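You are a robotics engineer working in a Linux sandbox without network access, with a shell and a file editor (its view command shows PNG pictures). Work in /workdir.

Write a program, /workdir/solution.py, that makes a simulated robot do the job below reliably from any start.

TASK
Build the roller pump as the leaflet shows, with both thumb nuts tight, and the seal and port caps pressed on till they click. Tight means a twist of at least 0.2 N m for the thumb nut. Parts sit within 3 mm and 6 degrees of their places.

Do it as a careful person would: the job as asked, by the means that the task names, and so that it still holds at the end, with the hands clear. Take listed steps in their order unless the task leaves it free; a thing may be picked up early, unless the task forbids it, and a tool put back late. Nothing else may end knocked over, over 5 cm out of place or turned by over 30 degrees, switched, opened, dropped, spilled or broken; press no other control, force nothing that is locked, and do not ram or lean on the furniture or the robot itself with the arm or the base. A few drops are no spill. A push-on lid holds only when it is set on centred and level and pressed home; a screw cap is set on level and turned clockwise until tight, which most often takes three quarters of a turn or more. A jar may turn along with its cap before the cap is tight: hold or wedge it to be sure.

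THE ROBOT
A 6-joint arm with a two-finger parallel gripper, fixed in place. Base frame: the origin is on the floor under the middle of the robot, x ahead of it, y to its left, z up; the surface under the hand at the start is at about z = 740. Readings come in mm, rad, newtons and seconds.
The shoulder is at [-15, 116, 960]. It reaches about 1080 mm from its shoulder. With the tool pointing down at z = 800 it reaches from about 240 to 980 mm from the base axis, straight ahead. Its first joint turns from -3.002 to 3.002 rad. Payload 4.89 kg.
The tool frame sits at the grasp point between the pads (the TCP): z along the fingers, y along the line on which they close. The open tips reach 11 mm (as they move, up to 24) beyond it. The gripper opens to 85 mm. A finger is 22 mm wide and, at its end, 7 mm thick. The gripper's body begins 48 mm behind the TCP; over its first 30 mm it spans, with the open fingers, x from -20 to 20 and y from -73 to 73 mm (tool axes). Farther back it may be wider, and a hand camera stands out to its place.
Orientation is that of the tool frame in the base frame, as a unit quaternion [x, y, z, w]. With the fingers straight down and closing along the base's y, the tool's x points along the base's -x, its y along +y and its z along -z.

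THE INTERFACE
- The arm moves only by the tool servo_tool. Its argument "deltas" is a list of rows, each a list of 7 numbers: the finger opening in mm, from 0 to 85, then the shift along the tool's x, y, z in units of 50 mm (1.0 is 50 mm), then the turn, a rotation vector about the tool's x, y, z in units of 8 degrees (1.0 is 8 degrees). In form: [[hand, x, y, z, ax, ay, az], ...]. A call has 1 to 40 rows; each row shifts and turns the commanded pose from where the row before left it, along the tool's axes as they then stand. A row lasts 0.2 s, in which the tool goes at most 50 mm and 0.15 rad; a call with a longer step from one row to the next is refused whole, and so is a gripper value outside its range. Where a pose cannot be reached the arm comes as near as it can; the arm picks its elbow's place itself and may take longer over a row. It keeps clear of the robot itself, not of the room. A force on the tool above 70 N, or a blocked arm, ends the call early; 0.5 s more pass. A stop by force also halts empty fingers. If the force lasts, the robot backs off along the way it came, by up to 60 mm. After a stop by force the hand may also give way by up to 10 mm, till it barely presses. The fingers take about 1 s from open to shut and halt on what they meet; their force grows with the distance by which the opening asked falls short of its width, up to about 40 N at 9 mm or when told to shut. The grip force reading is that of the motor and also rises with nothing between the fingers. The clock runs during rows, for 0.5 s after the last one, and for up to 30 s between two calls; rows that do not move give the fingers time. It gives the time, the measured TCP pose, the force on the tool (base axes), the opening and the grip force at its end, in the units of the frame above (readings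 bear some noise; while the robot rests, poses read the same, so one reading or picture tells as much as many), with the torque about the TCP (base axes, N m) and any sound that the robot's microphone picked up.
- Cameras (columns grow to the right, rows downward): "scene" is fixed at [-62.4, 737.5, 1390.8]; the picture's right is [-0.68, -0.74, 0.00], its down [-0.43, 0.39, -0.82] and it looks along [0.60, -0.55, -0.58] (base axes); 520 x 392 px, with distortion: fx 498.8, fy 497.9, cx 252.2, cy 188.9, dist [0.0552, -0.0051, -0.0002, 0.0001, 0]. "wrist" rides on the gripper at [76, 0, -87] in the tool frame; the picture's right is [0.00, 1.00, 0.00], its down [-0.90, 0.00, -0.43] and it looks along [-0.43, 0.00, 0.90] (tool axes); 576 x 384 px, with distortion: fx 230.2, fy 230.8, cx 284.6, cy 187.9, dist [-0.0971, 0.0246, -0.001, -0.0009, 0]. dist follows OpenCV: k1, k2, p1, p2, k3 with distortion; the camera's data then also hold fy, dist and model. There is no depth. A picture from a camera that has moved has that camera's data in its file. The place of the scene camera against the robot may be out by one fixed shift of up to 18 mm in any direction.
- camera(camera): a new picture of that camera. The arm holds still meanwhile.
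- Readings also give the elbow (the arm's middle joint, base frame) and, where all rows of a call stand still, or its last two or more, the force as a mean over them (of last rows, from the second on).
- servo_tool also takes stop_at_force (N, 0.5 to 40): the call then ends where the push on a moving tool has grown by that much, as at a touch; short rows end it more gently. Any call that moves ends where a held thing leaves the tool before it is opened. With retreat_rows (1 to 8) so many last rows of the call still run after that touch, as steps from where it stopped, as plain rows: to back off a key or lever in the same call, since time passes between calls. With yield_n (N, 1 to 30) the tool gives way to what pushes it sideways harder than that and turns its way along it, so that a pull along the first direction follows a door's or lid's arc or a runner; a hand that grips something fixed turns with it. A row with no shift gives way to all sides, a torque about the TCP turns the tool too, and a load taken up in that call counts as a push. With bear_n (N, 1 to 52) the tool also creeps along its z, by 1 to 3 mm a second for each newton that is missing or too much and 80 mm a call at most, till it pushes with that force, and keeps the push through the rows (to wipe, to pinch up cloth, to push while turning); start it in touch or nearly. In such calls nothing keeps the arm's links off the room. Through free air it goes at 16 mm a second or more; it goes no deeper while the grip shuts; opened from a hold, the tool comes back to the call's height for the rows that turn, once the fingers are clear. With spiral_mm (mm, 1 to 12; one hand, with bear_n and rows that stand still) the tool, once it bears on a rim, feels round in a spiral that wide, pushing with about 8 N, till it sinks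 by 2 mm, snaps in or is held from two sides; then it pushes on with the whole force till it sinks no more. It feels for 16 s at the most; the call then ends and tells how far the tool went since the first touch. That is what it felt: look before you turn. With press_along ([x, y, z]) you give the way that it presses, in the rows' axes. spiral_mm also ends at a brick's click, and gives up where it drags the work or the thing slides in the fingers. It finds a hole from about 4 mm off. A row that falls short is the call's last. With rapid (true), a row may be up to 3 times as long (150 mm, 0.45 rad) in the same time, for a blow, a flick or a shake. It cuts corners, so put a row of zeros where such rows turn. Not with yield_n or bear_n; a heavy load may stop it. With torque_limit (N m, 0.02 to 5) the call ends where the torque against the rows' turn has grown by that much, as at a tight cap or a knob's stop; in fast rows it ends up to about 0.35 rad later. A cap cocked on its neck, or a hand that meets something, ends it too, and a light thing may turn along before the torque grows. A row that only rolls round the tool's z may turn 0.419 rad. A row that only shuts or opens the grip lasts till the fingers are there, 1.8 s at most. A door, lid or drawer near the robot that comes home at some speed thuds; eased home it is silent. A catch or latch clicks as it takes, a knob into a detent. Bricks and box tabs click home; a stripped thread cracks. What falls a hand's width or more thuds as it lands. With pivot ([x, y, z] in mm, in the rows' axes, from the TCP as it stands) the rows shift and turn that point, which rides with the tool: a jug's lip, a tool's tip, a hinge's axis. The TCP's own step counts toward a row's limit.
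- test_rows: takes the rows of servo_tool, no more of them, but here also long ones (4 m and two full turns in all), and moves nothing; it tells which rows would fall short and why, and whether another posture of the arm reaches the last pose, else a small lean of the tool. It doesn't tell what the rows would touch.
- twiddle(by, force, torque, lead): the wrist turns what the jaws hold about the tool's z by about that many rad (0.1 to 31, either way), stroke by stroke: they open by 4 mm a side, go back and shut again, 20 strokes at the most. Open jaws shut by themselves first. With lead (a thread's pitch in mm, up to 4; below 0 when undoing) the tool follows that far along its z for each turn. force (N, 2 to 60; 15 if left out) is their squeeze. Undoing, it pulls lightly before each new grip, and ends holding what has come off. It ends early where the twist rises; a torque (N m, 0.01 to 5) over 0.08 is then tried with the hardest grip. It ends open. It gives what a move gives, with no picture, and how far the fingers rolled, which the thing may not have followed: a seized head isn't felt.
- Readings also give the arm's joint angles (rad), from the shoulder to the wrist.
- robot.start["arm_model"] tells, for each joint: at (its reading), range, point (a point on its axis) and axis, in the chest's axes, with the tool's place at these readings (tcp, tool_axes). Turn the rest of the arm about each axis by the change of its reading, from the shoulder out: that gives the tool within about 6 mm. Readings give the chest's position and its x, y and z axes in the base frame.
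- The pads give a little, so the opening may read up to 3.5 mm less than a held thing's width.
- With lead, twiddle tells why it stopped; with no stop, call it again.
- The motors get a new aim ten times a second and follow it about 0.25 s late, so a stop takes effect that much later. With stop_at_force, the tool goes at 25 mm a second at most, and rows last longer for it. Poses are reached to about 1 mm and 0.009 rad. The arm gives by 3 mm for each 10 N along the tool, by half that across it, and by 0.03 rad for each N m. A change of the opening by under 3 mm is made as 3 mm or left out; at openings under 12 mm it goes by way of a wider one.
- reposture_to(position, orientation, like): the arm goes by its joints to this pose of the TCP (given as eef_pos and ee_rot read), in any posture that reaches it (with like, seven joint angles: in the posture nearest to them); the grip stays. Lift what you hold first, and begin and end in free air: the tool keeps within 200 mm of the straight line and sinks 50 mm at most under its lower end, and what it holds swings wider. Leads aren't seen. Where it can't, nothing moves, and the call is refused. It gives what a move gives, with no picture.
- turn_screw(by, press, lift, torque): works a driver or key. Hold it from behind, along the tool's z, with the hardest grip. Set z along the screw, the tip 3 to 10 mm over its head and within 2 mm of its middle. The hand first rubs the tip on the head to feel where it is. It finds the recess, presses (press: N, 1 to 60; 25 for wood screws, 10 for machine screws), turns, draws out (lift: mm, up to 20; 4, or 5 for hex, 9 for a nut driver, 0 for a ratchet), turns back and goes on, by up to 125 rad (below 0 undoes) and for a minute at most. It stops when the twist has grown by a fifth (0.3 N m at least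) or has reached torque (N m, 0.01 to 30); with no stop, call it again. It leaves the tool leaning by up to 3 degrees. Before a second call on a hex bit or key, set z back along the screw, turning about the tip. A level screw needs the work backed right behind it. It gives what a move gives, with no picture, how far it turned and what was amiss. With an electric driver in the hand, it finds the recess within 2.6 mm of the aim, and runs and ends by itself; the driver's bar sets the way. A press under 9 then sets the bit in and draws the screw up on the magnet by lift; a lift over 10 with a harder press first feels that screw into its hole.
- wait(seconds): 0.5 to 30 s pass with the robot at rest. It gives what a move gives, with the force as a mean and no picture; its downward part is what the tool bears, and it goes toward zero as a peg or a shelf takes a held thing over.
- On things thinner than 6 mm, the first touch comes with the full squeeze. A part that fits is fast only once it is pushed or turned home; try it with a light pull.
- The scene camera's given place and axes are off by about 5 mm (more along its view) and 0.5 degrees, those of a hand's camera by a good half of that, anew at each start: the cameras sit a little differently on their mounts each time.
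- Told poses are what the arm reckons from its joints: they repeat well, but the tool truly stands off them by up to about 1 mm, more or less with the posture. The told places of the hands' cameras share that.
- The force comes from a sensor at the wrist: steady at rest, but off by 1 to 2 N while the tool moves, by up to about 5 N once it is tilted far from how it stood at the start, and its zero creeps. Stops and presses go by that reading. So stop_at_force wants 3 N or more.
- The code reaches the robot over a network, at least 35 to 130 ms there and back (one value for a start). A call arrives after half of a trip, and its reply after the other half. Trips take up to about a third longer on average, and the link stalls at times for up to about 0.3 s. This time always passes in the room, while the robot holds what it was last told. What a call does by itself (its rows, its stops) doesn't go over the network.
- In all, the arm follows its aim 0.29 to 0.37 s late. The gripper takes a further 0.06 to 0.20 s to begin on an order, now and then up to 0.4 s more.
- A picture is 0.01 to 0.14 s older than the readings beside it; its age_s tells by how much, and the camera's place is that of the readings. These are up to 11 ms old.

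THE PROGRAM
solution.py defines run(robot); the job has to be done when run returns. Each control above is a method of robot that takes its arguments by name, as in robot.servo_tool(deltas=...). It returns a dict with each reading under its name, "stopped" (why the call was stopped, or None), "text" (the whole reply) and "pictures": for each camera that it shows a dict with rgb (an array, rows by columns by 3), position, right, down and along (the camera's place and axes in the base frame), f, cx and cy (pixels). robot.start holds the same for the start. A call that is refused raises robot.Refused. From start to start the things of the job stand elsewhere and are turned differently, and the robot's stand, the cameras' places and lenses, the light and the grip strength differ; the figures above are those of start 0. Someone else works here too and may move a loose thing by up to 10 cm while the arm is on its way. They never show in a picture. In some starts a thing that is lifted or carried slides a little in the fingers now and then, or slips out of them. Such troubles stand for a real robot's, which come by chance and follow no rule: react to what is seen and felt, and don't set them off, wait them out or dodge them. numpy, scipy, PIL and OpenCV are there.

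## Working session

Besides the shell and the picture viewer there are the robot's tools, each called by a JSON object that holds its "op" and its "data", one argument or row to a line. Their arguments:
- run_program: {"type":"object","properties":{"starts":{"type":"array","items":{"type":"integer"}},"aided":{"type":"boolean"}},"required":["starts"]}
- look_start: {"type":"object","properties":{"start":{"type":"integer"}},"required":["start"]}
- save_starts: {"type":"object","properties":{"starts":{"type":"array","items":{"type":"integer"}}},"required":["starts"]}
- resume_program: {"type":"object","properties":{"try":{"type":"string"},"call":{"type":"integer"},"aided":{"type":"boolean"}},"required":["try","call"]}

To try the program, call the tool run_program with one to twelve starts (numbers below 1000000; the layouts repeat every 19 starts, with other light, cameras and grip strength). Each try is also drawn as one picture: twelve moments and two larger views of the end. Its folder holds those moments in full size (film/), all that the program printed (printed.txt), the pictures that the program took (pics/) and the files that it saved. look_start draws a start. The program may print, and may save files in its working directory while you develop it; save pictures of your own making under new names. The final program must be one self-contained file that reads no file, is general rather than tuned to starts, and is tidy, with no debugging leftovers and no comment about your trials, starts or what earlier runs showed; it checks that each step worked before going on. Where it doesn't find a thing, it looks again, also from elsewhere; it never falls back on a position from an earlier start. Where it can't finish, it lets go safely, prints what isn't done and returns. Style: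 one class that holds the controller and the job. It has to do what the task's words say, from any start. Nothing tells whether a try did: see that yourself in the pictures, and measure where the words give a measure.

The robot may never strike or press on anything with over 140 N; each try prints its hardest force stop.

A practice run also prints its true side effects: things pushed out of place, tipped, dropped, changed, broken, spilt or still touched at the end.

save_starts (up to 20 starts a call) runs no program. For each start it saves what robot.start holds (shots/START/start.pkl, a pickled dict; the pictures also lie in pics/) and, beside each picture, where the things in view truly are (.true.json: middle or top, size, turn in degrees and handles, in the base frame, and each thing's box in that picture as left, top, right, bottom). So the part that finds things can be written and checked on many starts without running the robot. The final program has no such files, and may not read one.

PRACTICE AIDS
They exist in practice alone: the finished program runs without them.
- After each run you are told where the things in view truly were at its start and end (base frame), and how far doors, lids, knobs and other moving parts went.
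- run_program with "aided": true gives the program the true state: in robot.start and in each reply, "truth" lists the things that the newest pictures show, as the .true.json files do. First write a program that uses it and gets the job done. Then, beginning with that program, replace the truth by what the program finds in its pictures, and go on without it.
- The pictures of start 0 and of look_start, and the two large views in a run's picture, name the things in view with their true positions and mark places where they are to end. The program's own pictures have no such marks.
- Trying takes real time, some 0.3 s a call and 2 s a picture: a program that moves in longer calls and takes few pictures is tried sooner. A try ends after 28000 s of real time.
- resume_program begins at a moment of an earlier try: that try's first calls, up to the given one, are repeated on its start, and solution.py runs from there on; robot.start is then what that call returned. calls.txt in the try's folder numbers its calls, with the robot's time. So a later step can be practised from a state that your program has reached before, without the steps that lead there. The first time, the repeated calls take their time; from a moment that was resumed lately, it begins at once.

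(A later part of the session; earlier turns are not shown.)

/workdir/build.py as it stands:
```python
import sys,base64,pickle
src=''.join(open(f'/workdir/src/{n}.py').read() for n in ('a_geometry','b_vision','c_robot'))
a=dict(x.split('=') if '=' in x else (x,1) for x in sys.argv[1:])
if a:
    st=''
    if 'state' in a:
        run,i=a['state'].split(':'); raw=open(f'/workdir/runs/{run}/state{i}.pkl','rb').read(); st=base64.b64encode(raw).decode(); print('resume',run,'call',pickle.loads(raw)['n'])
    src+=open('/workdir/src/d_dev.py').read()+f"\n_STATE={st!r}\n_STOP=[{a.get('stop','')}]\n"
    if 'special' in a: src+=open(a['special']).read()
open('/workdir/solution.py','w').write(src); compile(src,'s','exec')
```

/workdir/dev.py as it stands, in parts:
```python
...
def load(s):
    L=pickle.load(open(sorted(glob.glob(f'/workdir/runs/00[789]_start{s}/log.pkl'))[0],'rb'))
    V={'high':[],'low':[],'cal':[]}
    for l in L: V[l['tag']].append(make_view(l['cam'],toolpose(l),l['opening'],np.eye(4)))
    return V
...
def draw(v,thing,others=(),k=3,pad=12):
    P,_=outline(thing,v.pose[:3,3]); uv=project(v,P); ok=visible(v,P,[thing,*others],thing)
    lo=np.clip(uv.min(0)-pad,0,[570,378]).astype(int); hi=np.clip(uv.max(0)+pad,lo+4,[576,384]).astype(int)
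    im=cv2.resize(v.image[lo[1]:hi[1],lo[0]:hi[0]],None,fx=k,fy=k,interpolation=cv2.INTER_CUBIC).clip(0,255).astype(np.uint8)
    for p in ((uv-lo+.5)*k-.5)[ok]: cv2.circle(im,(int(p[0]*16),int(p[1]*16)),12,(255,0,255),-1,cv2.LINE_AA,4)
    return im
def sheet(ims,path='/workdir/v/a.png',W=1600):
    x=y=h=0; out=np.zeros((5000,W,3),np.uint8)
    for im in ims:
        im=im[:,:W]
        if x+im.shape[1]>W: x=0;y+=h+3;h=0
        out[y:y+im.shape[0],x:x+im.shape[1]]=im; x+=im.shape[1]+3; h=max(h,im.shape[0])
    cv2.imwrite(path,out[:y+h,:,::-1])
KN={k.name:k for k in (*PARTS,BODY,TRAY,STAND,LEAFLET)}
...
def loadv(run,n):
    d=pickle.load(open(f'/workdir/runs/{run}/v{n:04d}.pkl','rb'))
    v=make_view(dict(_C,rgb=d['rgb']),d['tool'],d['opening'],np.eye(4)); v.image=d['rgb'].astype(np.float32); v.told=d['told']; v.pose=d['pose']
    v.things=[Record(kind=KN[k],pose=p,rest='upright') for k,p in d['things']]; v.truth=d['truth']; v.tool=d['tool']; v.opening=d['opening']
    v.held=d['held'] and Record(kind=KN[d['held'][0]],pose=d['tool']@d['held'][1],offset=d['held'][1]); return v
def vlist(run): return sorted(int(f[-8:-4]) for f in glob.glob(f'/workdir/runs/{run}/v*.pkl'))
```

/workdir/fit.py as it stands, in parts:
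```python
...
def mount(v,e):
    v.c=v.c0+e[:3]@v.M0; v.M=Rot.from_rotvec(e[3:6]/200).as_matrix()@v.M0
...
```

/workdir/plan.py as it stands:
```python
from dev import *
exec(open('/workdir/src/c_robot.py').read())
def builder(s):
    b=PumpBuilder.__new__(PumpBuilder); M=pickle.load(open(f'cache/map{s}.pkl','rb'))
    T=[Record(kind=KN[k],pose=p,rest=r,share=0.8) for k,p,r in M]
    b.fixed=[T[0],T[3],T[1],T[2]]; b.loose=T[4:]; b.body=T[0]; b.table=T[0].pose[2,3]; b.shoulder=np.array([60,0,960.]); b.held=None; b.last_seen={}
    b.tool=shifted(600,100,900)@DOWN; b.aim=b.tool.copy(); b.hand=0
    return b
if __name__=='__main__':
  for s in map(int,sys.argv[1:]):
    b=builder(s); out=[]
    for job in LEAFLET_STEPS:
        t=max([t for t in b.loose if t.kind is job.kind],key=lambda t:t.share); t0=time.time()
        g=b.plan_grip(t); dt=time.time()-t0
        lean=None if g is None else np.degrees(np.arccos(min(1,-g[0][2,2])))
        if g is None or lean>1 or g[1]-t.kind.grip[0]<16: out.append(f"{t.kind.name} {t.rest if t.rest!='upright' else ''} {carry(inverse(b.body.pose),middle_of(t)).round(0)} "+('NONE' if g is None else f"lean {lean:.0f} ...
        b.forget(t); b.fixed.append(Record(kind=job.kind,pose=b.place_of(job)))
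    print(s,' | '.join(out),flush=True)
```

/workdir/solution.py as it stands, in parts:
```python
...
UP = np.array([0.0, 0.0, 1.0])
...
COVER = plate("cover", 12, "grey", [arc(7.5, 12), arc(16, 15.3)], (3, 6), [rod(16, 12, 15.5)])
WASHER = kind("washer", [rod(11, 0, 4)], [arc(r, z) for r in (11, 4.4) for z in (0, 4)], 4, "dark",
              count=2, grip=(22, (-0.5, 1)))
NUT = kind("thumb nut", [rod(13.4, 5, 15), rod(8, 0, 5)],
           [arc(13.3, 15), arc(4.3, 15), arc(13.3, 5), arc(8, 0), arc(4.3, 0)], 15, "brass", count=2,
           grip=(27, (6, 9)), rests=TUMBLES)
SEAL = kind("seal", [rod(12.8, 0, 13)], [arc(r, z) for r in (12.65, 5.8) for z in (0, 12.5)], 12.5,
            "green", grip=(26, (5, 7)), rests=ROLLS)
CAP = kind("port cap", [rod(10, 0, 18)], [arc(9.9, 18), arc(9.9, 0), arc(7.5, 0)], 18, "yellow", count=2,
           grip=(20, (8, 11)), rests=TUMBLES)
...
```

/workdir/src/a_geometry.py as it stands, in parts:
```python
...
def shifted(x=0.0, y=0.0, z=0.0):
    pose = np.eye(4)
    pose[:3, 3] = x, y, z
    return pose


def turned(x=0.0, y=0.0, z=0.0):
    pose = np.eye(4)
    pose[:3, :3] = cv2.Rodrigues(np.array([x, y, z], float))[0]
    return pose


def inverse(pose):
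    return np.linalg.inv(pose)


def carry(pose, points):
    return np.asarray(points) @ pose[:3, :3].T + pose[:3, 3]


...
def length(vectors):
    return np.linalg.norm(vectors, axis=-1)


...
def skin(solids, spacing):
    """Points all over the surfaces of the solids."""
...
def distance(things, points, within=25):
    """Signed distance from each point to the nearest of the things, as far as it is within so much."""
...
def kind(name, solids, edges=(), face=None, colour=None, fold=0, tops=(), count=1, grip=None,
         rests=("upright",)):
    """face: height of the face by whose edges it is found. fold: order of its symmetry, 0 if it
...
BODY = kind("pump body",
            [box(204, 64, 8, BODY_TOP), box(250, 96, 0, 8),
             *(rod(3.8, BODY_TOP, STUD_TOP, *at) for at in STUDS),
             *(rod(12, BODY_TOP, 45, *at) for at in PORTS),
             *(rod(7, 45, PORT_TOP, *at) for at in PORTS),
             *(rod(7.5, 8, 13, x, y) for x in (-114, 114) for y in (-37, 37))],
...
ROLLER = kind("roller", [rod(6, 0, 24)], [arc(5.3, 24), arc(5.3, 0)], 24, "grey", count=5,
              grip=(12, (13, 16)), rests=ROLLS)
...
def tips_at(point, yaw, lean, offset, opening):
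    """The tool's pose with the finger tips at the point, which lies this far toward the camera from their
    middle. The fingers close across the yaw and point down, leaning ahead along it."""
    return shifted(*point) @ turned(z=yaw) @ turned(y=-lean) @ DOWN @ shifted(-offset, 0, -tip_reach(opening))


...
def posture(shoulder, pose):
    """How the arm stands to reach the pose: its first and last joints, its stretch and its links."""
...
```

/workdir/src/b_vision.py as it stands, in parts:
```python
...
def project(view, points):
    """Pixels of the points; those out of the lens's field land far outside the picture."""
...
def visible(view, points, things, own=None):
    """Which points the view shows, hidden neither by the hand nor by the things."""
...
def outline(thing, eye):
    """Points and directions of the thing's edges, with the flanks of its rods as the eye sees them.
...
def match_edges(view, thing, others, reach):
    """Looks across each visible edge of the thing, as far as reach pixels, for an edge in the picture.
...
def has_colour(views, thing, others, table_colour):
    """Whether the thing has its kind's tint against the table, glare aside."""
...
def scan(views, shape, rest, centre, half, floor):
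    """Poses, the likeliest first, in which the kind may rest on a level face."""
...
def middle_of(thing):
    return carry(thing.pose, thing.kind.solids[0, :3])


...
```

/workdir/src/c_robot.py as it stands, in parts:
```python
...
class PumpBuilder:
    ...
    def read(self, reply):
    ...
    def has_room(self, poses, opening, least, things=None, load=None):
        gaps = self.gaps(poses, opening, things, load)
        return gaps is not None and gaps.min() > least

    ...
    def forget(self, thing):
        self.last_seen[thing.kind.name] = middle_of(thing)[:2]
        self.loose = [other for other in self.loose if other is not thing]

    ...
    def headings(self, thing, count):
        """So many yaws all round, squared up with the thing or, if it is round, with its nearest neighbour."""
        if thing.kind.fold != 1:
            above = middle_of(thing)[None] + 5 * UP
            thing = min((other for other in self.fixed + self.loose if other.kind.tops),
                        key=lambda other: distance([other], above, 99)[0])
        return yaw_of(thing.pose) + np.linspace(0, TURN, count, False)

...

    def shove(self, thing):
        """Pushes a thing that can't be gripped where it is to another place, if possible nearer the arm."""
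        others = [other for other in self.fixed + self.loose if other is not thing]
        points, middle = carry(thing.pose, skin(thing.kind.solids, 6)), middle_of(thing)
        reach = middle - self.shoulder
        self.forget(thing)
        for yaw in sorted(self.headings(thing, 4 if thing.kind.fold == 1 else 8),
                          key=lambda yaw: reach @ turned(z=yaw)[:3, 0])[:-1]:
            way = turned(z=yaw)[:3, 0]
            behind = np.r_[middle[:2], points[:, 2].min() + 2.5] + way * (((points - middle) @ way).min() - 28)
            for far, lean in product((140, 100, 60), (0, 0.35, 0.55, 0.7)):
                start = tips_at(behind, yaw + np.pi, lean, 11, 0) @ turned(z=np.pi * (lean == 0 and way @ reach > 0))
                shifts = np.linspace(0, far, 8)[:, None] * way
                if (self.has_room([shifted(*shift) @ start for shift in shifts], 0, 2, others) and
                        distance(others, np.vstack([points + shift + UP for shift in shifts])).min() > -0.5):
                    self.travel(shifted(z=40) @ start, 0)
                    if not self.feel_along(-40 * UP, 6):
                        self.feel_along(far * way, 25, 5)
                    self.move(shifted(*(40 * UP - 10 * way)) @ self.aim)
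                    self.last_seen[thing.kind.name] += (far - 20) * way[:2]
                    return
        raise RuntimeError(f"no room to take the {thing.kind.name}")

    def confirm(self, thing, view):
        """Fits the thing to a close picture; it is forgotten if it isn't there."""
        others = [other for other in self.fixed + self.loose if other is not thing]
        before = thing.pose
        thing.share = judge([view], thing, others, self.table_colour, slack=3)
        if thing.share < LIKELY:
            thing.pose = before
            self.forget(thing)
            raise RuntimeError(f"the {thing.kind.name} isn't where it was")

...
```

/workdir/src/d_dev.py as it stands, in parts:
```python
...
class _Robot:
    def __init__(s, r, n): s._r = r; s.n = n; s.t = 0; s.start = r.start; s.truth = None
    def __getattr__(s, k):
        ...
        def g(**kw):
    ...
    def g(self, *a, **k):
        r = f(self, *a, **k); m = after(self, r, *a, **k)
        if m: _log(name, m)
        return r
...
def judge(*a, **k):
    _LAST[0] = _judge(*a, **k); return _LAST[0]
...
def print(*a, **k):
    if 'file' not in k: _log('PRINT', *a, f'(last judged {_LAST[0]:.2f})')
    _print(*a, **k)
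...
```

View /workdir/v/a.png

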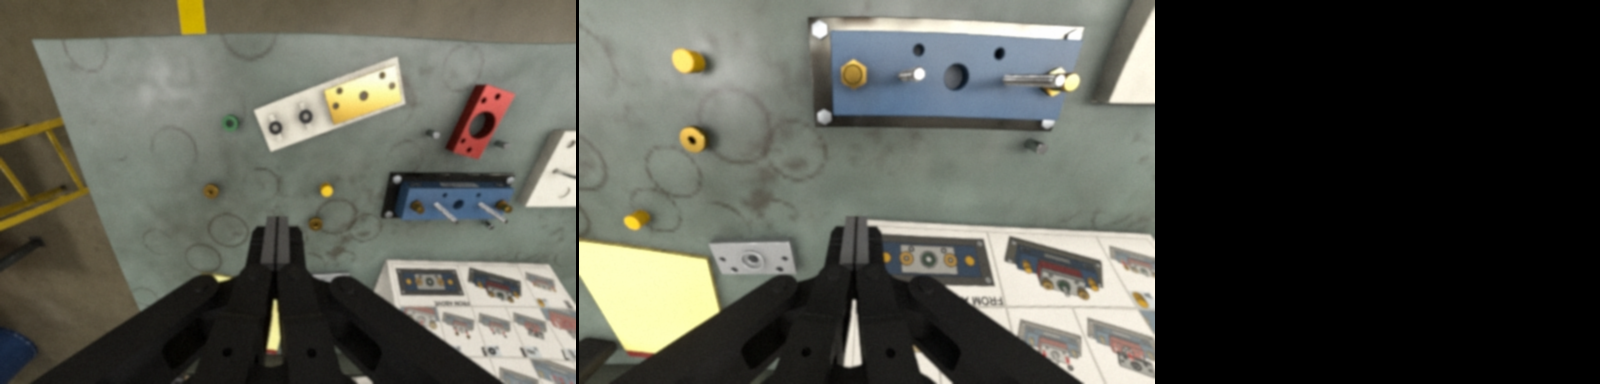

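```bash
cd /workdir && python3 - <<'EOF'
p='/workdir/src/c_robot.py'; s=open(p).read()
i=s.index('    def shove('); j=s.index('    def confirm(')
s=s[:i]+'''    def shove(self, thing):
        """Moves a thing that can't be gripped where it is with the shut finger tips, nearer the arm if it is
        far out. A plate is hooked by its middle hole, anything else is pushed from behind."""
        others = [other for other in self.fixed + self.loose if other is not thing]
        points, middle = carry(thing.pose, skin(thing.kind.solids, 6)), middle_of(thing)
        reach, hooked = (middle - self.shoulder)[:2], bool(thing.kind.tops)
        self.forget(thing)
        yaws = sorted(self.headings(thing, 24), key=lambda yaw: reach @ turned(z=yaw)[:2, 0])
        for far, yaw, lean in product((150, 110, 70), yaws, (0.55, 0.7) if hooked else (0, 0.35, 0.7)):
            way = turned(z=yaw)[:3, 0]
            behind = np.r_[middle[:2], points[:, 2].min() + 2.5] + way * (((points - middle) @ way).min() - 28)
            start = tips_at(carry(thing.pose, thing.kind.face * UP) if hooked else behind, yaw + np.pi, lean, 11, 0)
            shifts = np.linspace(0, far, 10)[:, None] * way
            if (450 < length(reach + far * way[:2]) < max(850, length(reach) - 0.7 * far) and
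                    self.has_room([shifted(*shift) @ start for shift in shifts], 0, 2, others) and
                    distance(others, np.vstack([points + shift + UP for shift in shifts])).min() > -0.5):
                self.travel(shifted(z=30) @ start, 0)
                if self.feel_along(-UP * (45 if hooked else 30), 6) == hooked:
                    self.feel_along(far * way, 25, 5)
                self.move(shifted(z=40) @ self.aim)
                self.last_seen[thing.kind.name] += far * way[:2]
                return
        raise RuntimeError(f"no room to take the {thing.kind.name}")

'''+s[j:]
open(p,'w').write(s)
EOF
cat > x.py <<'EOF'
from plan import *
class Fake(PumpBuilder):
    def travel(s,g,o=None): print('travel',g[:3,3],g[:3,2],posture(s.shoulder,g).span); s.aim=g
    def feel_along(s,w,*a): print('feel',w); return True
    def move(s,*a,**k): pass
b=builder(13); b.__class__=Fake
t=[t for t in b.loose if t.kind is COVER][0]; b.loose=[t for t in b.loose if t.kind in (COVER,WASHER,NUT,SEAL,CAP)]
print(t.pose[:3,3]); b.shove(t)
EOF
python3 x.py; python3 build.py dev
```

```text
[1078.24 -121.97  739.12]
travel [1074.94 -121.28  807.67] [ 0.51 -0.11 -0.85] 800.8323869720493
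feel [ -0.  -0. -45.]
feel [-107.72   22.29    0.  ]
```

{"op": "run_program", "data": {
  "starts": [0,1,13],
  "aided": true
}}

```text
start 0: the program ran to its end; ended at 467 s after 259 calls; force stops 0; side effects: none; picture: runs/020_start0/film.png
truly, at the start (base frame, mm): bronze bushing middle [574.0, 346.0, 747.0], turned -155.0 degrees; pump dowel middle [549.0, 618.0, 773.0], turned -94.0 degrees; pump dowel middle [538.0, 442.0, 773.0], turned -94.0 degrees; pump rotor middle [494.0, 323.0, 782.0], turned 94.0 degrees; pump roller middle [440.0, 491.0, 752.0], turned -131.0 degrees; pump roller middle [419.0, 260.0, 752.0], turned -16.0 degrees; pump roller middle [622.0, 442.0, 752.0], turned 127.0 degrees; pump roller middle [537.0, 249.0, 752.0], turned 115.0 degrees; brass wear plate middle [507.0, 37.0, 756.0], turned -87.0 degrees; cam ring middle [617.0, 16.0, 752.0], turned -99.0 degrees; pump cover middle [726.0, 13.0, 748.0], turned 47.0 degrees; thick washer middle [512.0, -55.0, 756.0], turned -87.0 degrees; thick washer middle [515.0, -105.0, 756.0], turned -87.0 degrees; thumb nut middle [431.0, -62.0, 747.0], turned 146.0 degrees; port cap middle [752.0, 188.0, 749.0], turned 123.0 degrees; thumb nut middle [612.0, -103.0, 747.0], turned 100.0 degrees
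truly, at the end (base frame, mm): pump dowel middle [641.0, 283.0, 790.0], turned -104.0 degrees; pump rotor middle [660.0, 250.0, 808.0], turned 54.0 degrees; pump roller middle [440.0, 491.0, 752.0], turned -131.0 degrees; pump roller middle [489.0, 332.0, 752.0], turned -17.0 degrees; pump roller middle [622.0, 442.0, 752.0], turned 127.0 degrees; pump roller middle [537.0, 249.0, 752.0], turned 115.0 degrees; brass wear plate middle [660.0, 250.0, 780.0], turned -90.0 degrees; cam ring middle [660.0, 251.0, 794.0], turned -90.0 degrees; pump cover middle [726.0, 13.0, 748.0], turned 47.0 degrees; thick washer middle [512.0, -55.0, 756.0], turned -87.0 degrees; thick washer middle [515.0, -105.0, 756.0], turned -87.0 degrees; thumb nut middle [431.0, -62.0, 747.0], turned 146.0 degrees; thumb nut middle [612.0, -103.0, 747.0], turned 100.0 degrees; port cap middle [794.0, -75.0, 749.0], turned -155.0 degrees; plate rest middle [510.0, -13.0, 747.0], turned -87.0 degrees; parts board middle [546.0, 530.0, 750.0], turned -94.0 degrees
984, in pick
    raise RuntimeError(f"the fingers missed the {thing.kind.name}")
RuntimeError: the fingers missed the roller

During handling of the above exception, another exception occurred:

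Traceback (most recent call last):
  File "solution.py", line 1353, in run
    if not st: return _run(_R)
                      ~~~~^^^^
  File "solution.py", line 1269, in run
    PumpBuilder(robot).build()
    ~~~~~~~~~~~~~~~~~~~~~~~~^^
  File "solution.py", line 1260, in build
    self.do(to_do[0])
    ~~~~~~~^^^^^^^^^^
  File "solution.py", line 1345, in _dodo
    return _do(s, job)
  File "solution.py", line 1243, in do
    self.persist(put_in)
    ~~~~~~~~~~~~^^^^^^^^
  File "solution.py", line 1231, in persist
    except (RuntimeError, self.robot.Refused) as trouble:
TypeError: catching classes that do not inherit from BaseException is not allowed

start 1: the program ran to its end; ended at 358 s after 201 calls; force stops 0; side effects: none; picture: runs/020_start1/film.png
truly, at the start (base frame, mm): bronze bushing middle [596.0, 280.0, 747.0], turned 131.0 degrees; pump dowel middle [691.0, 515.0, 773.0], turned -94.0 degrees; pump dowel middle [678.0, 339.0, 773.0], turned -94.0 degrees; pump rotor middle [728.0, 219.0, 759.0], turned 78.0 degrees; pump roller middle [496.0, 478.0, 752.0], turned -127.0 degrees; pump roller middle [475.0, 180.0, 752.0], turned -62.0 degrees; pump roller middle [437.0, 262.0, 752.0], turned 115.0 degrees; pump roller middle [603.0, 605.0, 752.0], turned 66.0 degrees; pump roller middle [747.0, 173.0, 752.0], turned -111.0 degrees; brass wear plate middle [490.0, -96.0, 756.0], turned -99.0 degrees; cam ring middle [477.0, 59.0, 752.0], turned -147.0 degrees; pump cover middle [736.0, -167.0, 748.0], turned 72.0 degrees; thick washer middle [475.0, -187.0, 756.0], turned -99.0 degrees; thick washer middle [467.0, -236.0, 756.0], turned -99.0 degrees; thumb nut middle [513.0, -370.0, 747.0], turned 176.0 degrees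; port cap middle [524.0, 167.0, 749.0], turned -85.0 degrees
truly, at the end (base frame, mm): pump dowel middle [641.0, 183.0, 789.0], turned -95.0 degrees; pump dowel middle [641.0, 117.0, 789.0], turned -145.0 degrees; pump rotor middle [728.0, 219.0, 759.0], turned 78.0 degrees; pump roller middle [496.0, 478.0, 752.0], turned -127.0 degrees; pump roller middle [475.0, 180.0, 752.0], turned -62.0 degrees; pump roller middle [437.0, 262.0, 752.0], turned 115.0 degrees; pump roller middle [603.0, 605.0, 752.0], turned 66.0 degrees; pump roller middle [747.0, 173.0, 752.0], turned -111.0 degrees; brass wear plate middle [660.0, 149.0, 780.0], turned -90.0 degrees; cam ring middle [529.0, 39.0, 752.0], turned -148.0 degrees; pump cover middle [736.0, -167.0, 748.0], turned 72.0 degrees; thick washer middle [475.0, -187.0, 756.0], turned -99.0 degrees; thick washer middle [467.0, -236.0, 756.0], turned -99.0 degrees; port cap middle [524.0, 167.0, 749.0], turned -85.0 degrees; thumb nut middle [605.0, -37.0, 747.0], turned -86.0 degrees; shaft seal middle [798.0, -297.0, 746.0], turned -100.0 degrees
in confirm
    raise RuntimeError(f"the {thing.kind.name} isn't where it was")
RuntimeError: the cam ring isn't where it was

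During handling of the above exception, another exception occurred:

Traceback (most recent call last):
  File "solution.py", line 1353, in run
    if not st: return _run(_R)
                      ~~~~^^^^
  File "solution.py", line 1269, in run
    PumpBuilder(robot).build()
    ~~~~~~~~~~~~~~~~~~~~~~~~^^
  File "solution.py", line 1260, in build
    self.do(to_do[0])
    ~~~~~~~^^^^^^^^^^
  File "solution.py", line 1345, in _dodo
    return _do(s, job)
  File "solution.py", line 1243, in do
    self.persist(put_in)
    ~~~~~~~~~~~~^^^^^^^^
  File "solution.py", line 1231, in persist
    except (RuntimeError, self.robot.Refused) as trouble:
TypeError: catching classes that do not inherit from BaseException is not allowed

start 13: the program ran to its end; ended at 322 s after 170 calls; force stops 0; side effects: rp bush is still touched; picture: runs/020_start13/film.png
truly, at the start (base frame, mm): bronze bushing middle [734.0, 544.0, 747.0], turned 66.0 degrees; pump dowel middle [800.0, 463.0, 773.0], turned -90.0 degrees; pump dowel middle [800.0, 287.0, 773.0], turned -90.0 degrees; pump rotor middle [665.0, 469.0, 782.0], turned 110.0 degrees; pump roller middle [755.0, 167.0, 752.0], turned -81.0 degrees; pump roller middle [902.0, 494.0, 752.0], turned -121.0 degrees; pump roller middle [923.0, 208.0, 752.0], turned 134.0 degrees; pump roller middle [740.0, 31.0, 752.0], turned 47.0 degrees; pump roller middle [694.0, 402.0, 752.0], turned 134.0 degrees; brass wear plate middle [684.0, -97.0, 756.0], turned -69.0 degrees; cam ring middle [720.0, 106.0, 752.0], turned -12.0 degrees; pump cover middle [1080.0, -123.0, 748.0], turned 93.0 degrees; thick washer middle [717.0, -183.0, 756.0], turned -69.0 degrees; thick washer middle [734.0, -230.0,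 756.0], turned -69.0 degrees; thumb nut middle [848.0, -348.0, 747.0], turned 21.0 degrees; port cap middle [845.0, -140.0, 749.0], turned -77.0 degrees
truly, at the end (base frame, mm): bronze bushing middle [860.0, 100.0, 784.0], turned -34.0 degrees; pump dowel middle [841.0, 133.0, 789.0], turned -80.0 degrees; pump dowel middle [841.0, 67.0, 789.0], turned -129.0 degrees; pump rotor middle [665.0, 469.0, 782.0], turned 110.0 degrees; pump roller middle [755.0, 167.0, 752.0], turned -81.0 degrees; pump roller middle [902.0, 494.0, 752.0], turned -121.0 degrees; pump roller middle [923.0, 208.0, 752.0], turned 134.0 degrees; pump roller middle [740.0, 31.0, 752.0], turned 47.0 degrees; brass wear plate middle [684.0, -97.0, 756.0], turned -69.0 degrees; cam ring middle [720.0, 106.0, 752.0], turned -12.0 degrees; pump cover middle [1080.0, -123.0, 748.0], turned 93.0 degrees; thick washer middle [717.0, -183.0, 756.0], turned -69.0 degrees; thick washer middle [734.0, -230.0, 756.0], turned -69.0 degrees; thumb nut middle [848.0, -348.0, 747.0], turned 21.0 degrees; port cap middle [845.0, -140.0, 749.0], turned -77.0 degrees; thumb nut middle [918.0, -155.0, 747.0], turned -63.0 degrees
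n.py", line 1132, in insert
    raise RuntimeError(f"the {job.kind.name} won't go in")
RuntimeError: the bushing won't go in

During handling of the above exception, another exception occurred:

Traceback (most recent call last):
  File "solution.py", line 1353, in run
    if not st: return _run(_R)
                      ~~~~^^^^
  File "solution.py", line 1269, in run
    PumpBuilder(robot).build()
    ~~~~~~~~~~~~~~~~~~~~~~~~^^
  File "solution.py", line 1260, in build
    self.do(to_do[0])
    ~~~~~~~^^^^^^^^^^
  File "solution.py", line 1345, in _dodo
    return _do(s, job)
  File "solution.py", line 1243, in do
    self.persist(put_in)
    ~~~~~~~~~~~~^^^^^^^^
  File "solution.py", line 1231, in persist
    except (RuntimeError, self.robot.Refused) as trouble:
TypeError: catching classes that do not inherit from BaseException is not allowed
```

```bash
cd /workdir && sed -i 's/s.start = r.start; s.truth = None/s.start = r.start; s.truth = None; s.Refused = r.Refused/' src/d_dev.py && cat > lg.sh <<'EOF'
#!/bin/bash
# lg.sh RUN [from-step [to-step]]
awk -v a="${2:--1}" -v b="${3:-99}" 'BEGIN{s=-1} /==== step/{s=$5} /^(Traceback|  |$|During)/{next} {if(s>=a&&s<=b)print}' runs/$1/dev.log | grep -v "==== step" | sed 's/  */ /g' | cut -c1-260
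EOF
chmod +x lg.sh; ./lg.sh 020_start0 4; echo; ./lg.sh 020_start1 | grep -v "plan_grip\|pick"; echo; ./lg.sh 020_start13
```

```text
[207 366s] plan_grip cam ring [617. 16. 752.] 0.99 lean 0 roll 1.52 span 444 open +16 tool in thing [-0. 0. 30.2]
[214 381s] pick share 0.94 w 54.8 offset [-0.4 -0. 30.6]
[216 385s] check_held d [ 0.9 -0. -1. ] rot [-0.2 -0.3 0. ] share 0.76 slid 1.8 truth d [ 0.8 -0.2 0.7] tilt 0
[220 393s] reply servo_tool ['bear_n'] [[660.2, 250.8, 815.1]] w 54.8 F [1.0, -0.5, -2.0]
[221 394s] insert foot 44.4 (release 42) off [-0.3 0.1] F [0.6, -0.4, -2.0]
[226 408s] feel_top 65.7 for 68.4
[227 410s] plan_grip rotor [495. 324. 768.] 0.80 lean 0 roll 0.13 span 439 open +16 tool in thing [-0. 0. 86.4]
[235 423s] pick share 0.77 w 11.6 offset [ 0.8 -0. 86.4]
[237 428s] check_held d [ 0.2 -0.2 0.1] rot [ 0. 0.1 -0. ] share 0.80 slid 0.4 truth d [ 0.1 -0.7 0.6] tilt 0
[239 433s] insert foot 26.2 (release 26) off [-0.1 0. ] F [1.1, -0.9, -0.3]
[248 448s] feel_top 109.7 for 110.2
[251 452s] look_into_ring 1 rotor -0.1
[251 452s] plan_grip roller [419. 260. 752.] 0.88 lean 0 roll 0.06 span 333 open +16 tool in thing [ 4.8 1.3 37.4]
[259 467s] Traceback (most recent call last):
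RuntimeError: the fingers missed the roller
TypeError: catching classes that do not inherit from BaseException is not allowed
[259 467s] END

[31 58s] feel_top 39.1 for 38.0
[32 60s] calibrate body [660.02 149.3 739.9 ] -90.14 mount [-0.77 -0.42 3.17] [ 1.54 -0.5 7.57] colour [130.54 142.5 130.94]
[32 60s] get_bearings pump body [660. 149. 763.] 0.59 | leaflet leaning [910. 269. 872.] 0.67 | parts board [687. 426. 750.] 0.98 | plate rest [ 482. -146. 743.] 0.96
[74 113s] survey 21 spots, 19 loose: rotor lying [728. 232. 759.] 0.50 | dowel [691. 514. 773.] 0.69 | roller [496. 477. 752.] 0.69 | roller [475. 180. 752.] 0.64
[83 148s] check_held d [-0. 0. 0.3] rot [-0. 0.2 0. ] share 0.48 slid 0.1 truth d [ 0.9 0.3 -0.8] tilt 0
[89 156s] insert foot 35.5 (release 30) off [-0. 0.] F [-0.8, -0.4, 0.9]
[95 164s] push click False at 64.3 for 61.6 peak 18 side 2
[104 180s] feel_top 81.3 for 81.2
[111 188s] push click False at 73.7 for 74.3 peak 21 side 1
[125 212s] check_held d [0.4 0.1 0.5] rot [-0. -0.6 0. ] share 0.47 slid 2.2 ADOPTED truth d [ 0.2 0.4 -0.5] tilt 0
[131 220s] insert foot 32.8 (release 30) off [0.1 0.2] F [0.2, -0.3, -2.8]
[138 230s] push click False at 58.9 for 59.3 peak 13 side 2
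[143 240s] feel_top 75.9 for 75.4
[147 245s] push click False at 73.6 for 74.3 peak 14 side 1
[157 266s] check_held d [-0.5 0. 0. ] rot [-0. -0.5 -0. ] share 0.66 slid 0.7 truth d [ 0.6 0.3 -0.3] tilt 0
[160 271s] reply servo_tool ['bear_n'] [[660.4, 149.2, 807.1]] w 19.6 F [-4.2, -1.2, 9.7]
[162 280s] reply servo_tool ['bear_n', 'spiral_mm'] ['the tool went since the first touch: [0.1, 0.7, -2.4]', 'stopped in row 8: it sank and bears again, or is held from two sides; the commanded pose is now the measured one', [660.1, 149.8, 804.8]] w 19.6 F [-
[163 281s] insert foot 34.3 (release 33) off [-0.2 0.3] F [-1.0, -0.5, 0.9]
[168 294s] feel_top 48.2 for 48.3
[176 303s] push click False at 37.8 for 38.3 peak 24 side 4
[186 324s] check_held d [-0.7 -0.1 0.2] rot [ 0.3 -0.8 -0. ] share 0.86 slid 1.2 truth d [-0.1 0.1 -0.4] tilt 0
[192 336s] insert foot 38.7 (release 38) off [0.1 0.1] F [-1.2, -0.4, 0.6]
[197 349s] feel_top 42.0 for 42.7
[201 358s] Traceback (most recent call last):
RuntimeError: the cam ring isn't where it was
TypeError: catching classes that do not inherit from BaseException is not allowed
[201 358s] END

[30 60s] feel_top 39.5 for 38.0
[31 62s] calibrate body [859.55 100.04 739.3 ] -89.64 mount [ 2.97 -0.95 5.18] [-1.62 5.99 -9.87] colour [120.99 123.14 112.1 ]
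[31 62s] get_bearings pump body [860. 100. 762.] 0.49 | leaflet leaning [1113. 235. 872.] 0.61 | parts board [799. 376. 749.] 0.87 | plate rest [ 702. -143. 742.] 0.79
[69 116s] survey 21 spots, 17 loose: rotor [664. 470. 767.] 0.52 | thumb nut [ 848. -347. 749.] 0.68 | thumb nut [ 918. -155. 749.] 0.58 | seal [ 728. -302. 746.] 0.64 | port cap [ 844. -140. 748.] 0.64 | bushing [734. 543. 746.] 0.64 | washer [ 716. -183. 755
[69 116s] plan_grip dowel [799. 288. 772.] 0.57 lean 0 roll -0.07 span 687 open +16 tool in thing [-0. 0. 57.4]
[76 160s] pick share 0.62 w 8.0 offset [ 0.1 -0. 57.5]
[78 165s] check_held d [ 0.6 -0.1 0.5] rot [ 0. -0. -0.] share 0.47 slid 1.8 truth d [-0. 0. -0.7] tilt 0
[82 171s] insert foot 35.2 (release 30) off [0.6 0.3] F [0.0, 0.2, -2.0]
[91 185s] push click False at 61.2 for 61.3 peak 17 side 2
[99 200s] feel_top 78.5 for 78.1
[105 207s] push click False at 73.9 for 74.3 peak 20 side 1
[106 209s] plan_grip dowel [799. 463. 772.] 0.52 lean 0 roll 0.14 span 767 open +16 tool in thing [-0. -0. 57.4]
[116 226s] pick share 0.62 w 8.0 offset [-0.1 -0. 57.3]
[118 232s] check_held d [0.2 0.2 0.5] rot [-0. -0.3 0. ] share 0.36 slid 1.5 truth d [-0.5 -0.1 -0.9] tilt 0
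[124 240s] insert foot 35.4 (release 30) off [0.4 0.3] F [0.6, -0.8, 0.8]
[132 253s] push click False at 64.4 for 61.3 peak 19 side 2
[141 269s] feel_top 82.0 for 81.5
[149 279s] push click False at 74.0 for 74.3 peak 24 side 0
[150 280s] plan_grip bushing [734. 543. 746.] 0.64 lean 0 roll -0.01 span 757 open +16 tool in thing [-0. 0. 30.4]
[158 296s] pick share 0.69 w 19.6 offset [ 0.2 -0. 30.6]
[160 303s] check_held d [-0.3 -0.3 -0.6] rot [-0. -0. -0.] share 0.55 slid 1.2 truth d [-0.2 0.3 -0.7] tilt 0
[167 314s] reply servo_tool ['bear_n'] [[860.4, 100.0, 807.0]] w 19.6 F [-2.6, -0.1, 9.6]
[169 320s] reply servo_tool ['bear_n', 'spiral_mm'] ['the tool went since the first touch: [-1.1, -0.4, -0.5]', 'stopped in row 8: it sank and bears again, or is held from two sides; the commanded pose is now the measured one', [859.3, 99.7, 806.4]] w 19.6 F [
[170 322s] Traceback (most recent call last):
RuntimeError: the bushing won't go in
TypeError: catching classes that do not inherit from BaseException is not allowed
[170 322s] END
```

```bash
cd /workdir && cat > x.py <<'EOF'
from dev import *
st=pickle.load(open('runs/020_start13/state0.pkl','rb'))
print([(t['kind'],t['pose'][:2,3].round(0).tolist(),round(t['share'],2)) for t in st['loose']])
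L=vlist('020_start13'); print(L)
V=[loadv('020_start13',n) for n in L if 31<n<=69]
print([v.pose[:3,3].round(0).tolist() for v in V])
sheet([v.image.astype(np.uint8) for v in V if v.pose[0,3]>800 and v.pose[1,3]<0][:3]+[loadv('020_start13',n).image.astype(np.uint8) for n in (20,72,160) if n in L],W=1750)
EOF
python3 x.py
```

```text
[('cam ring', [719.0, 106.0], np.float64(0.82)), ('cover', [1078.0, -123.0], np.float64(0.72)), ('wear plate', [684.0, -97.0], np.float64(0.78)), ('rotor', [664.0, 470.0], np.float64(0.52)), ('thumb nut', [848.0, -347.0], np.float64(0.68)), ('thumb nut', [918.0, -155.0], np.float64(0.58)), ('seal', [728.0, -302.0], np.float64(0.64)), ('port cap', [1023.0, -269.0], np.float64(0.71)), ('port cap', [844.0, -140.0], np.float64(0.64)), ('bushing', [734.0, 543.0], np.float64(0.64)), ('washer', [716.0, -183.0], np.float64(0.64)), ('washer', [734.0, -230.0], np.float64(0.63)), ('dowel', [799.0, 288.0], np.float64(0.57)), ('dowel', [799.0, 463.0], np.float64(0.52)), ('roller', [901.0, 494.0], np.float64(0.67)), ('roller', [741.0, 31.0], np.float64(0.61)), ('roller', [754.0, 167.0], np.float64(0.55))]
[2, 4, 6, 8, 10, 12, 14, 16, 18, 20, 22, 24, 26, 28, 33, 35, 37, 39, 41, 43, 45, 47, 49, 51, 53, 55, 57, 59, 61, 63, 65, 67, 69, 72, 78, 109, 118, 153, 160]
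[[612.0, 553.0, 972.0], [612.0, 378.0, 972.0], [611.0, 203.0, 971.0], [611.0, 28.0, 971.0], [612.0, -147.0, 970.0], [611.0, -322.0, 970.0], [611.0, -497.0, 970.0], [716.0, -497.0, 947.0], [772.0, -322.0, 970.0], [772.0, -146.0, 970.0], [771.0, 28.0, 970.0], [772.0, 203.0, 970.0], [772.0, 378.0, 970.0], [717.0, 553.0, 948.0], [829.0, 378.0, 912.0], [875.0, 203.0, 947.0], [876.0, 28.0, 948.0], [876.0, -147.0, 948.0], [828.0, -322.0, 912.0]]
```

View /workdir/v/a.png

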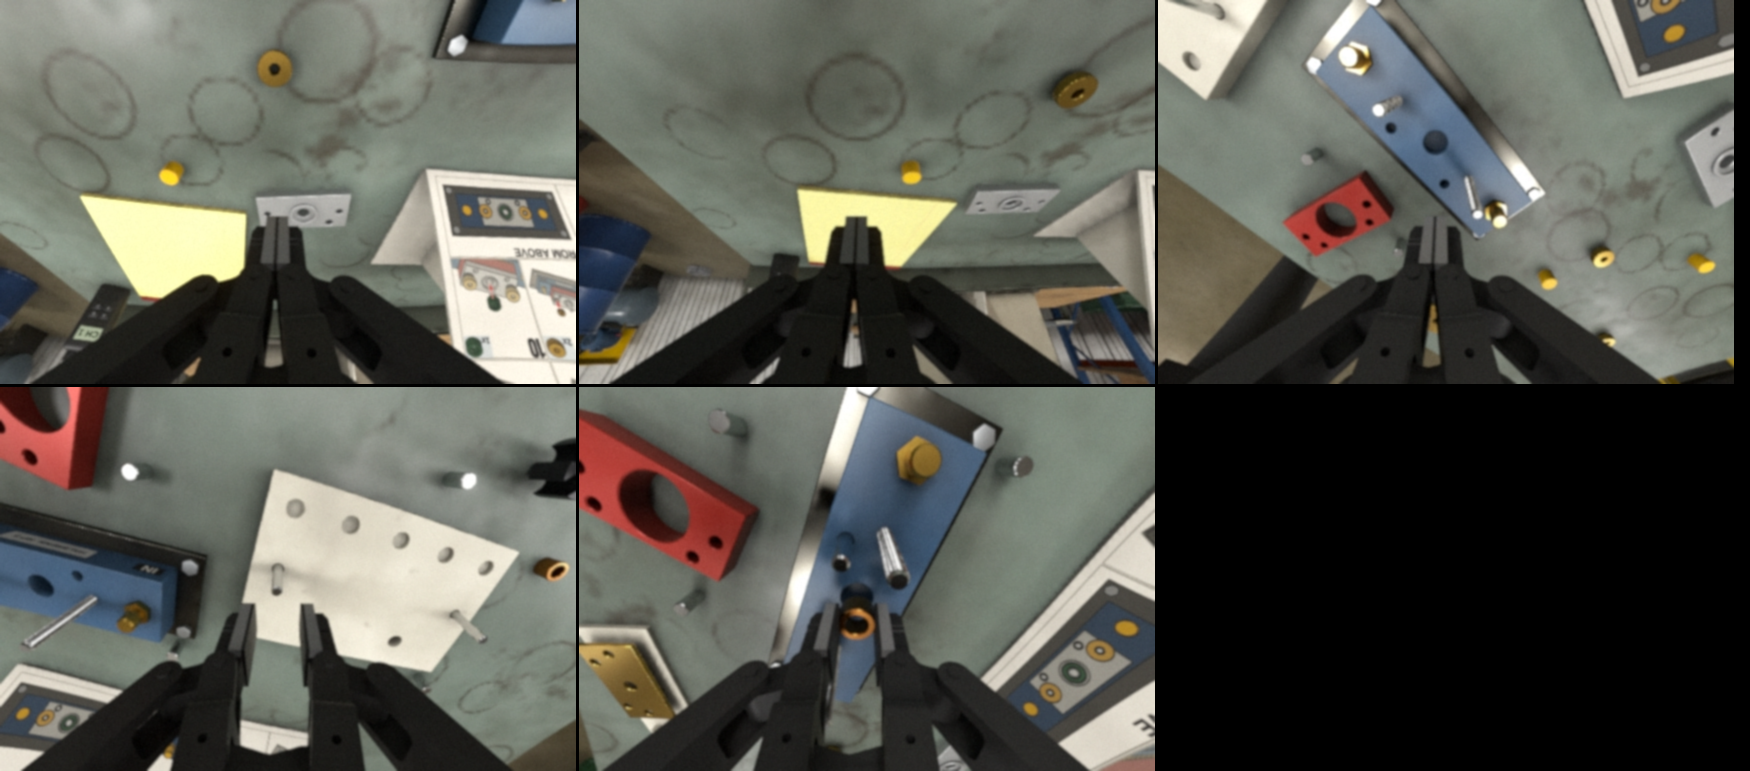

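```bash
cd /workdir && cat > x.py <<'EOF'
from dev import *
ims=[]
for run,hi in (('020_start13',69),('020_start0',73),('020_start1',74)):
    st=pickle.load(open(f'runs/{run}/state0.pkl','rb'))
    T=[Record(**dict(t,kind=KN[t['kind']])) for t in st['fixed']+st['loose']]
    V=[loadv(run,n) for n in vlist(run) if 32<n<=hi]
    print(run)
    for t in T:
        if t.kind.name in ('cam ring','port cap','seal','pump body'):
            vs=sorted(V,key=lambda v:length(v.pose[:3,3]-middle_of(t)))[:3]; o=[x for x in T if x is not t]; out=[]
            for v in vs:
                m=match_edges(v,t,o,2.5)
                if len(m)>5: out.append(f"n{len(m)} str {m[:,4].mean():.2f} |off| {np.median(np.abs(m[m[:,4]>.5,3])):.2f}")
            print('  ',t.kind.name,round(t.share,2),out)
    if run=='020_start13':
        for at in ((923,208),(694,402)):
            t=Record(kind=ROLLER,pose=shifted(*at,st['table']),rest='upright')
            print(judge(V,t,T,st['table_colour']),t.pose[:3,3],has_colour(V,t,T,st['table_colour']))
            for v in sorted(V,key=lambda v:length(v.pose[:3,3]-middle_of(t)))[:4]: ims.append(draw(v,t,T,k=6,pad=12))
            print([p[:2,3] for p in scan(V,ROLLER,'upright',np.array(at),np.array([40,40]),st['table'])])
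sheet(ims)
EOF
python3 x.py
```

```text
020_start13
   pump body 0.49 ['n47 str 0.91 |off| 0.91', 'n34 str 1.00 |off| 1.28', 'n248 str 0.91 |off| 0.51']
   cam ring 0.82 ['n123 str 1.00 |off| 0.25', 'n121 str 1.00 |off| 0.84', 'n234 str 0.99 |off| 0.43']
   seal 0.64 ['n107 str 0.92 |off| 0.38', 'n108 str 0.87 |off| 0.39']
   port cap 0.71 ['n77 str 1.00 |off| 0.60', 'n78 str 0.96 |off| 0.48']
   port cap 0.64 ['n77 str 0.88 |off| 0.28']
0.33404182727363346 [921.94 208.24 739.3 ] True
[array([894., 213.]), array([922., 207.]), array([898., 169.]), array([887., 196.]), array([898., 185.])]
0.3819849756909723 [693.52 402.99 739.3 ] True
[array([695., 403.]), array([688., 392.])]
020_start0
   pump body 0.83 ['n43 str 0.94 |off| 0.59', 'n248 str 0.96 |off| 0.19', 'n42 str 0.99 |off| 0.75']
   cam ring 0.99 ['n234 str 1.00 |off| 0.18', 'n234 str 0.99 |off| 0.20']
   seal 0.9 ['n107 str 0.99 |off| 0.68', 'n90 str 0.95 |off| 0.22', 'n109 str 1.00 |off| 0.35']
   port cap 0.94 ['n77 str 0.97 |off| 0.34', 'n78 str 0.97 |off| 0.40']
   port cap 0.89 ['n76 str 1.00 |off| 0.27', 'n78 str 1.00 |off| 0.53']
020_start1
   pump body 0.59 ['n42 str 0.91 |off| 0.31', 'n249 str 0.94 |off| 0.21', 'n42 str 0.98 |off| 0.59']
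   cam ring 0.99 ['n234 str 1.00 |off| 0.24', 'n32 str 1.00 |off| 0.17', 'n234 str 0.99 |off| 0.23']
   seal 0.85 ['n107 str 0.99 |off| 0.25', 'n108 str 0.87 |off| 0.41', 'n109 str 0.93 |off| 0.36']
   port cap 0.9 ['n77 str 0.94 |off| 0.32', 'n77 str 0.97 |off| 0.52', 'n78 str 0.96 |off| 0.41']
   port cap 0.84 ['n76 str 0.92 |off| 0.21', 'n78 str 0.95 |off| 0.30']
```

View /workdir/v/a.png

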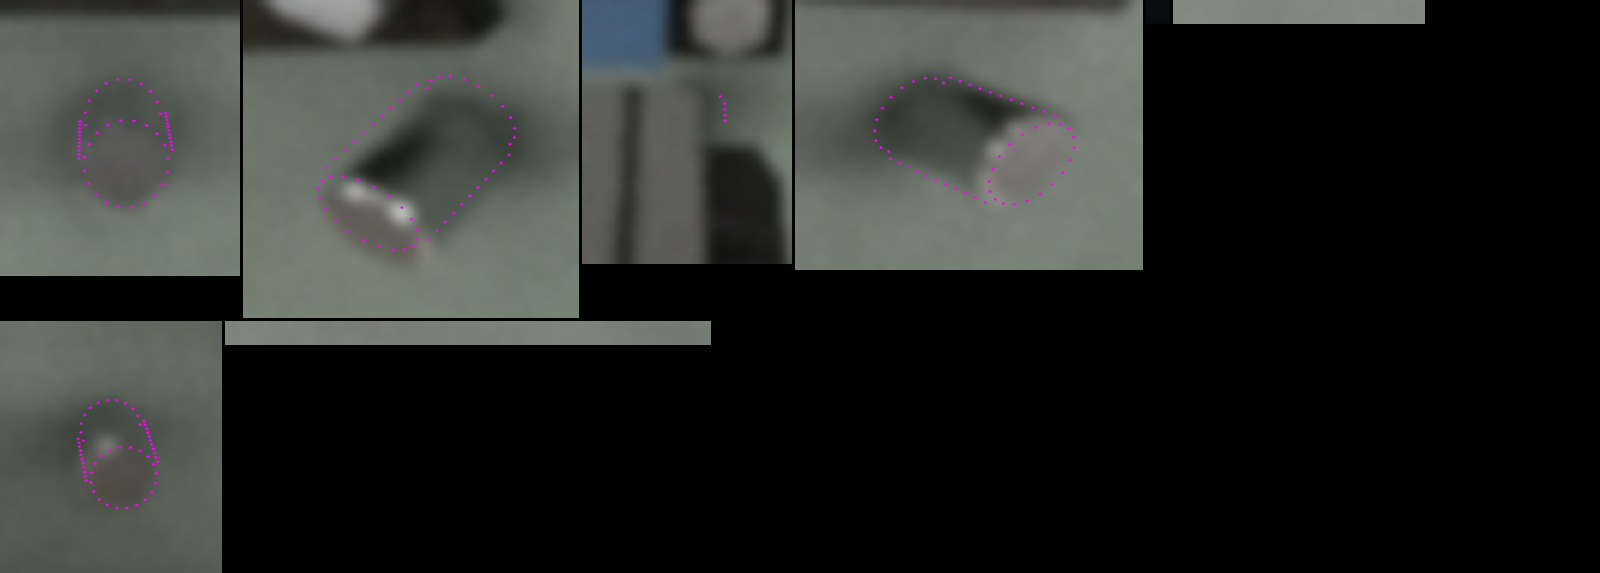

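```bash
cd /workdir && cat > x.py <<'EOF'
from dev import *
from scipy.optimize import least_squares
for s in (0,1,5,9,13,16):
    V=load(s); _,kn,mount,ref=pickle.load(open(f'cache/det{s}.pkl','rb'))
    M=pickle.load(open(f'cache/map{s}.pkl','rb')); T=[Record(kind=KN[k],pose=p) for k,p,r in M]
    use=[t for t in T if t.kind in (BODY,) or t.kind.name in ('cam ring','parts board','wear plate')]
    vs=V['cal']+V['low']
    for v in vs: v.pose=v.told@mount
    obs=[]
    for v in vs:
        for i,t in enumerate(use):
            m=match_edges(v,t,[o for o in T if o is not t],3)
            if len(m)<10: continue
            P,D=outline(t,v.pose[:3,3]); ok=visible(v,P,T,t); P,D=P[ok],D[ok]
            if len(P)!=len(m): continue
            uv=project(v,P); al=project(v,P+.1*D)-uv; al/=length(al)[:,None]; ac=al[:,::-1]*[1,-1]
            k=m[:,4]>.7; obs.append((v,i,P[k],(uv+m[:,3:4]*ac)[k],ac[k]))
    f0,c0,d0=vs[0].focus.copy(),vs[0].centre.copy(),list(vs[0].dist)
    def res(x,free):
        r=[]; q=x[6:11]*free
        for v,i,P,uv,ac in obs:
            w=Record(pose=v.told@mount@shifted(*x[:3])@turned(*x[3:6]/1000),focus=f0*(1+q[0]/100),centre=c0+q[1:3],dist=[d0[0]+q[3]/100,d0[1]+q[4]/100,*d0[2:]])
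            y=x[11+3*i:14+3*i]; c=shifted(*use[i].pose[:3,3]); G=shifted(y[0],y[1])@c@turned(z=y[2]/1000)@inverse(c)
            r.append(((project(w,carry(G,P))-uv)*ac).sum(1))
        return np.r_[np.concatenate(r),x*0.02]
    print(s,f0,c0,d0[:2],mount[:3,3])
    for free in (np.zeros(5),np.array([1,0,0,0,0]),np.ones(5)):
        R=least_squares(res,np.zeros(11+3*len(use)),args=(free,),loss='cauchy',f_scale=.5,max_nfev=12)
        print('   med',np.median(np.abs(R.fun)).round(3),'p90',np.percentile(np.abs(R.fun),90).round(2),R.x[:6],R.x[6:11])
EOF
python3 x.py
```

```text
0 [230.2 230.8] [284.6 187.9] [np.float64(-0.0971), np.float64(0.0246)] [2.15 1.91 0.32]
   med 0.257 p90 0.79 [ 0.29  0.24 -0.26  0.35 -1.64  3.03] [ 0. -0.  0.  0.  0.]
   med 0.249 p90 0.77 [ 0.3   0.43  0.59  1.33 -1.62  3.01] [-0.34  0.    0.    0.   -0.  ]
   med 0.242 p90 0.75 [ 0.12 -0.22  1.89  5.12 -1.79  3.05] [-0.81 -0.21 -1.46  0.13 -0.09]
1 [230.2 230.8] [284.6 187.9] [np.float64(-0.0971), np.float64(0.0246)] [-1.07 -0.09  3.27]
   med 0.272 p90 0.75 [ 0.35 -0.13 -0.06 -0.85 -1.44 -1.09] [ 0. -0. -0.  0.  0.]
   med 0.266 p90 0.75 [ 0.34  0.    0.59 -0.16 -1.37 -1.1 ] [-0.26 -0.   -0.   -0.    0.  ]
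   med 0.266 p90 0.75 [ 0.05 -0.28  0.98  1.07 -1.67 -1.08] [-0.4  -0.37 -0.57  0.03 -0.02]
5 [230.2 230.8] [284.6 187.9] [np.float64(-0.0971), np.float64(0.0246)] [-0.2   1.39 -1.93]
   med 0.354 p90 0.95 [ 0.37  0.06 -0.13 -0.16 -2.23  2.32] [ 0. -0. -0. -0.  0.]
   med 0.353 p90 0.95 [ 0.37  0.12  0.09  0.11 -2.22  2.31] [-0.09  0.   -0.    0.   -0.  ]
   med 0.344 p90 0.92 [ 0.07 -0.54  1.11  3.87 -2.69  2.27] [-0.48 -0.41 -1.51 -0.    0.04]
9 [230.2 230.8] [284.6 187.9] [np.float64(-0.0971), np.float64(0.0246)] [0.12 0.83 2.58]
   med 0.228 p90 0.68 [ 0.7   0.42  0.18  1.59 -3.45  1.6 ] [ 0.  0.  0. -0.  0.]
   med 0.229 p90 0.68 [ 0.7   0.42  0.22  1.62 -3.46  1.6 ] [-0.02 -0.   -0.    0.    0.  ]
   med 0.226 p90 0.68 [ 0.49  0.19  0.55  2.78 -3.78  1.62] [-0.14 -0.3  -0.49  0.02 -0.  ]
13 [230.2 230.8] [284.6 187.9] [np.float64(-0.0971), np.float64(0.0246)] [ 3.2  -1.14  5.21]
   med 0.323 p90 0.89 [ 0.43 -0.03  0.06 -0.57 -2.89  3.52] [ 0. -0. -0. -0. -0.]
   med 0.318 p90 0.89 [ 0.43  0.06  0.52 -0.07 -2.94  3.53] [-0.19 -0.    0.    0.   -0.  ]
   med 0.31 p90 0.87 [ 0.19 -0.47  1.21  2.72 -3.27  3.52] [-0.5  -0.34 -1.19  0.05  0.01]
16 [230.2 230.8] [284.6 187.9] [np.float64(-0.0971), np.float64(0.0246)] [-1.63 -0.57  2.76]
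   med 0.257 p90 0.75 [ 0.39  0.09  0.23  0.18 -1.77  0.92] [-0.  0.  0.  0. -0.]
   med 0.255 p90 0.74 [ 0.39  0.12  0.35  0.31 -1.77  0.93] [-0.05  0.    0.   -0.   -0.  ]
   med 0.256 p90 0.74 [ 0.35  0.12  0.32  0.25 -1.81  0.92] [-0.09 -0.05  0.01  0.08 -0.02]
```

```bash
cd /workdir && cat > x.py <<'EOF'
from dev import *
A=np.array([[1,1,1]/np.sqrt(3),[1,-2,1]/np.sqrt(6),[1,0,-1]/np.sqrt(2)],np.float32)
for s in range(0,19,2):
    V=load(s); G=[]
    for v in V['low']:
        im=v.image[40:200,60:520]@A.T; G.append(np.abs(im[:,1:]-im[:,:-1]).reshape(-1,3))
    G=np.vstack(G); print(s,np.median(G,0),np.percentile(G,85,axis=0))
EOF
python3 x.py
```

```text
0 [1.77 0.42 0.43] [4.26 0.92 0.98]
2 [1.26 0.29 0.31] [3.29 0.63 0.7 ]
4 [0.93 0.18 0.19] [2.91 0.41 0.43]
6 [1.33 0.31 0.32] [3.23 0.67 0.72]
8 [0.84 0.19 0.2 ] [2.36 0.42 0.46]
10 [1.83 0.44 0.46] [4.24 0.96 1.02]
12 [1.31 0.3  0.31] [3.24 0.65 0.7 ]
14 [1.02 0.22 0.23] [2.89 0.48 0.53]
16 [1.29 0.29 0.31] [3.23 0.64 0.7 ]
18 [1.24 0.28 0.29] [3.08 0.61 0.66]
```

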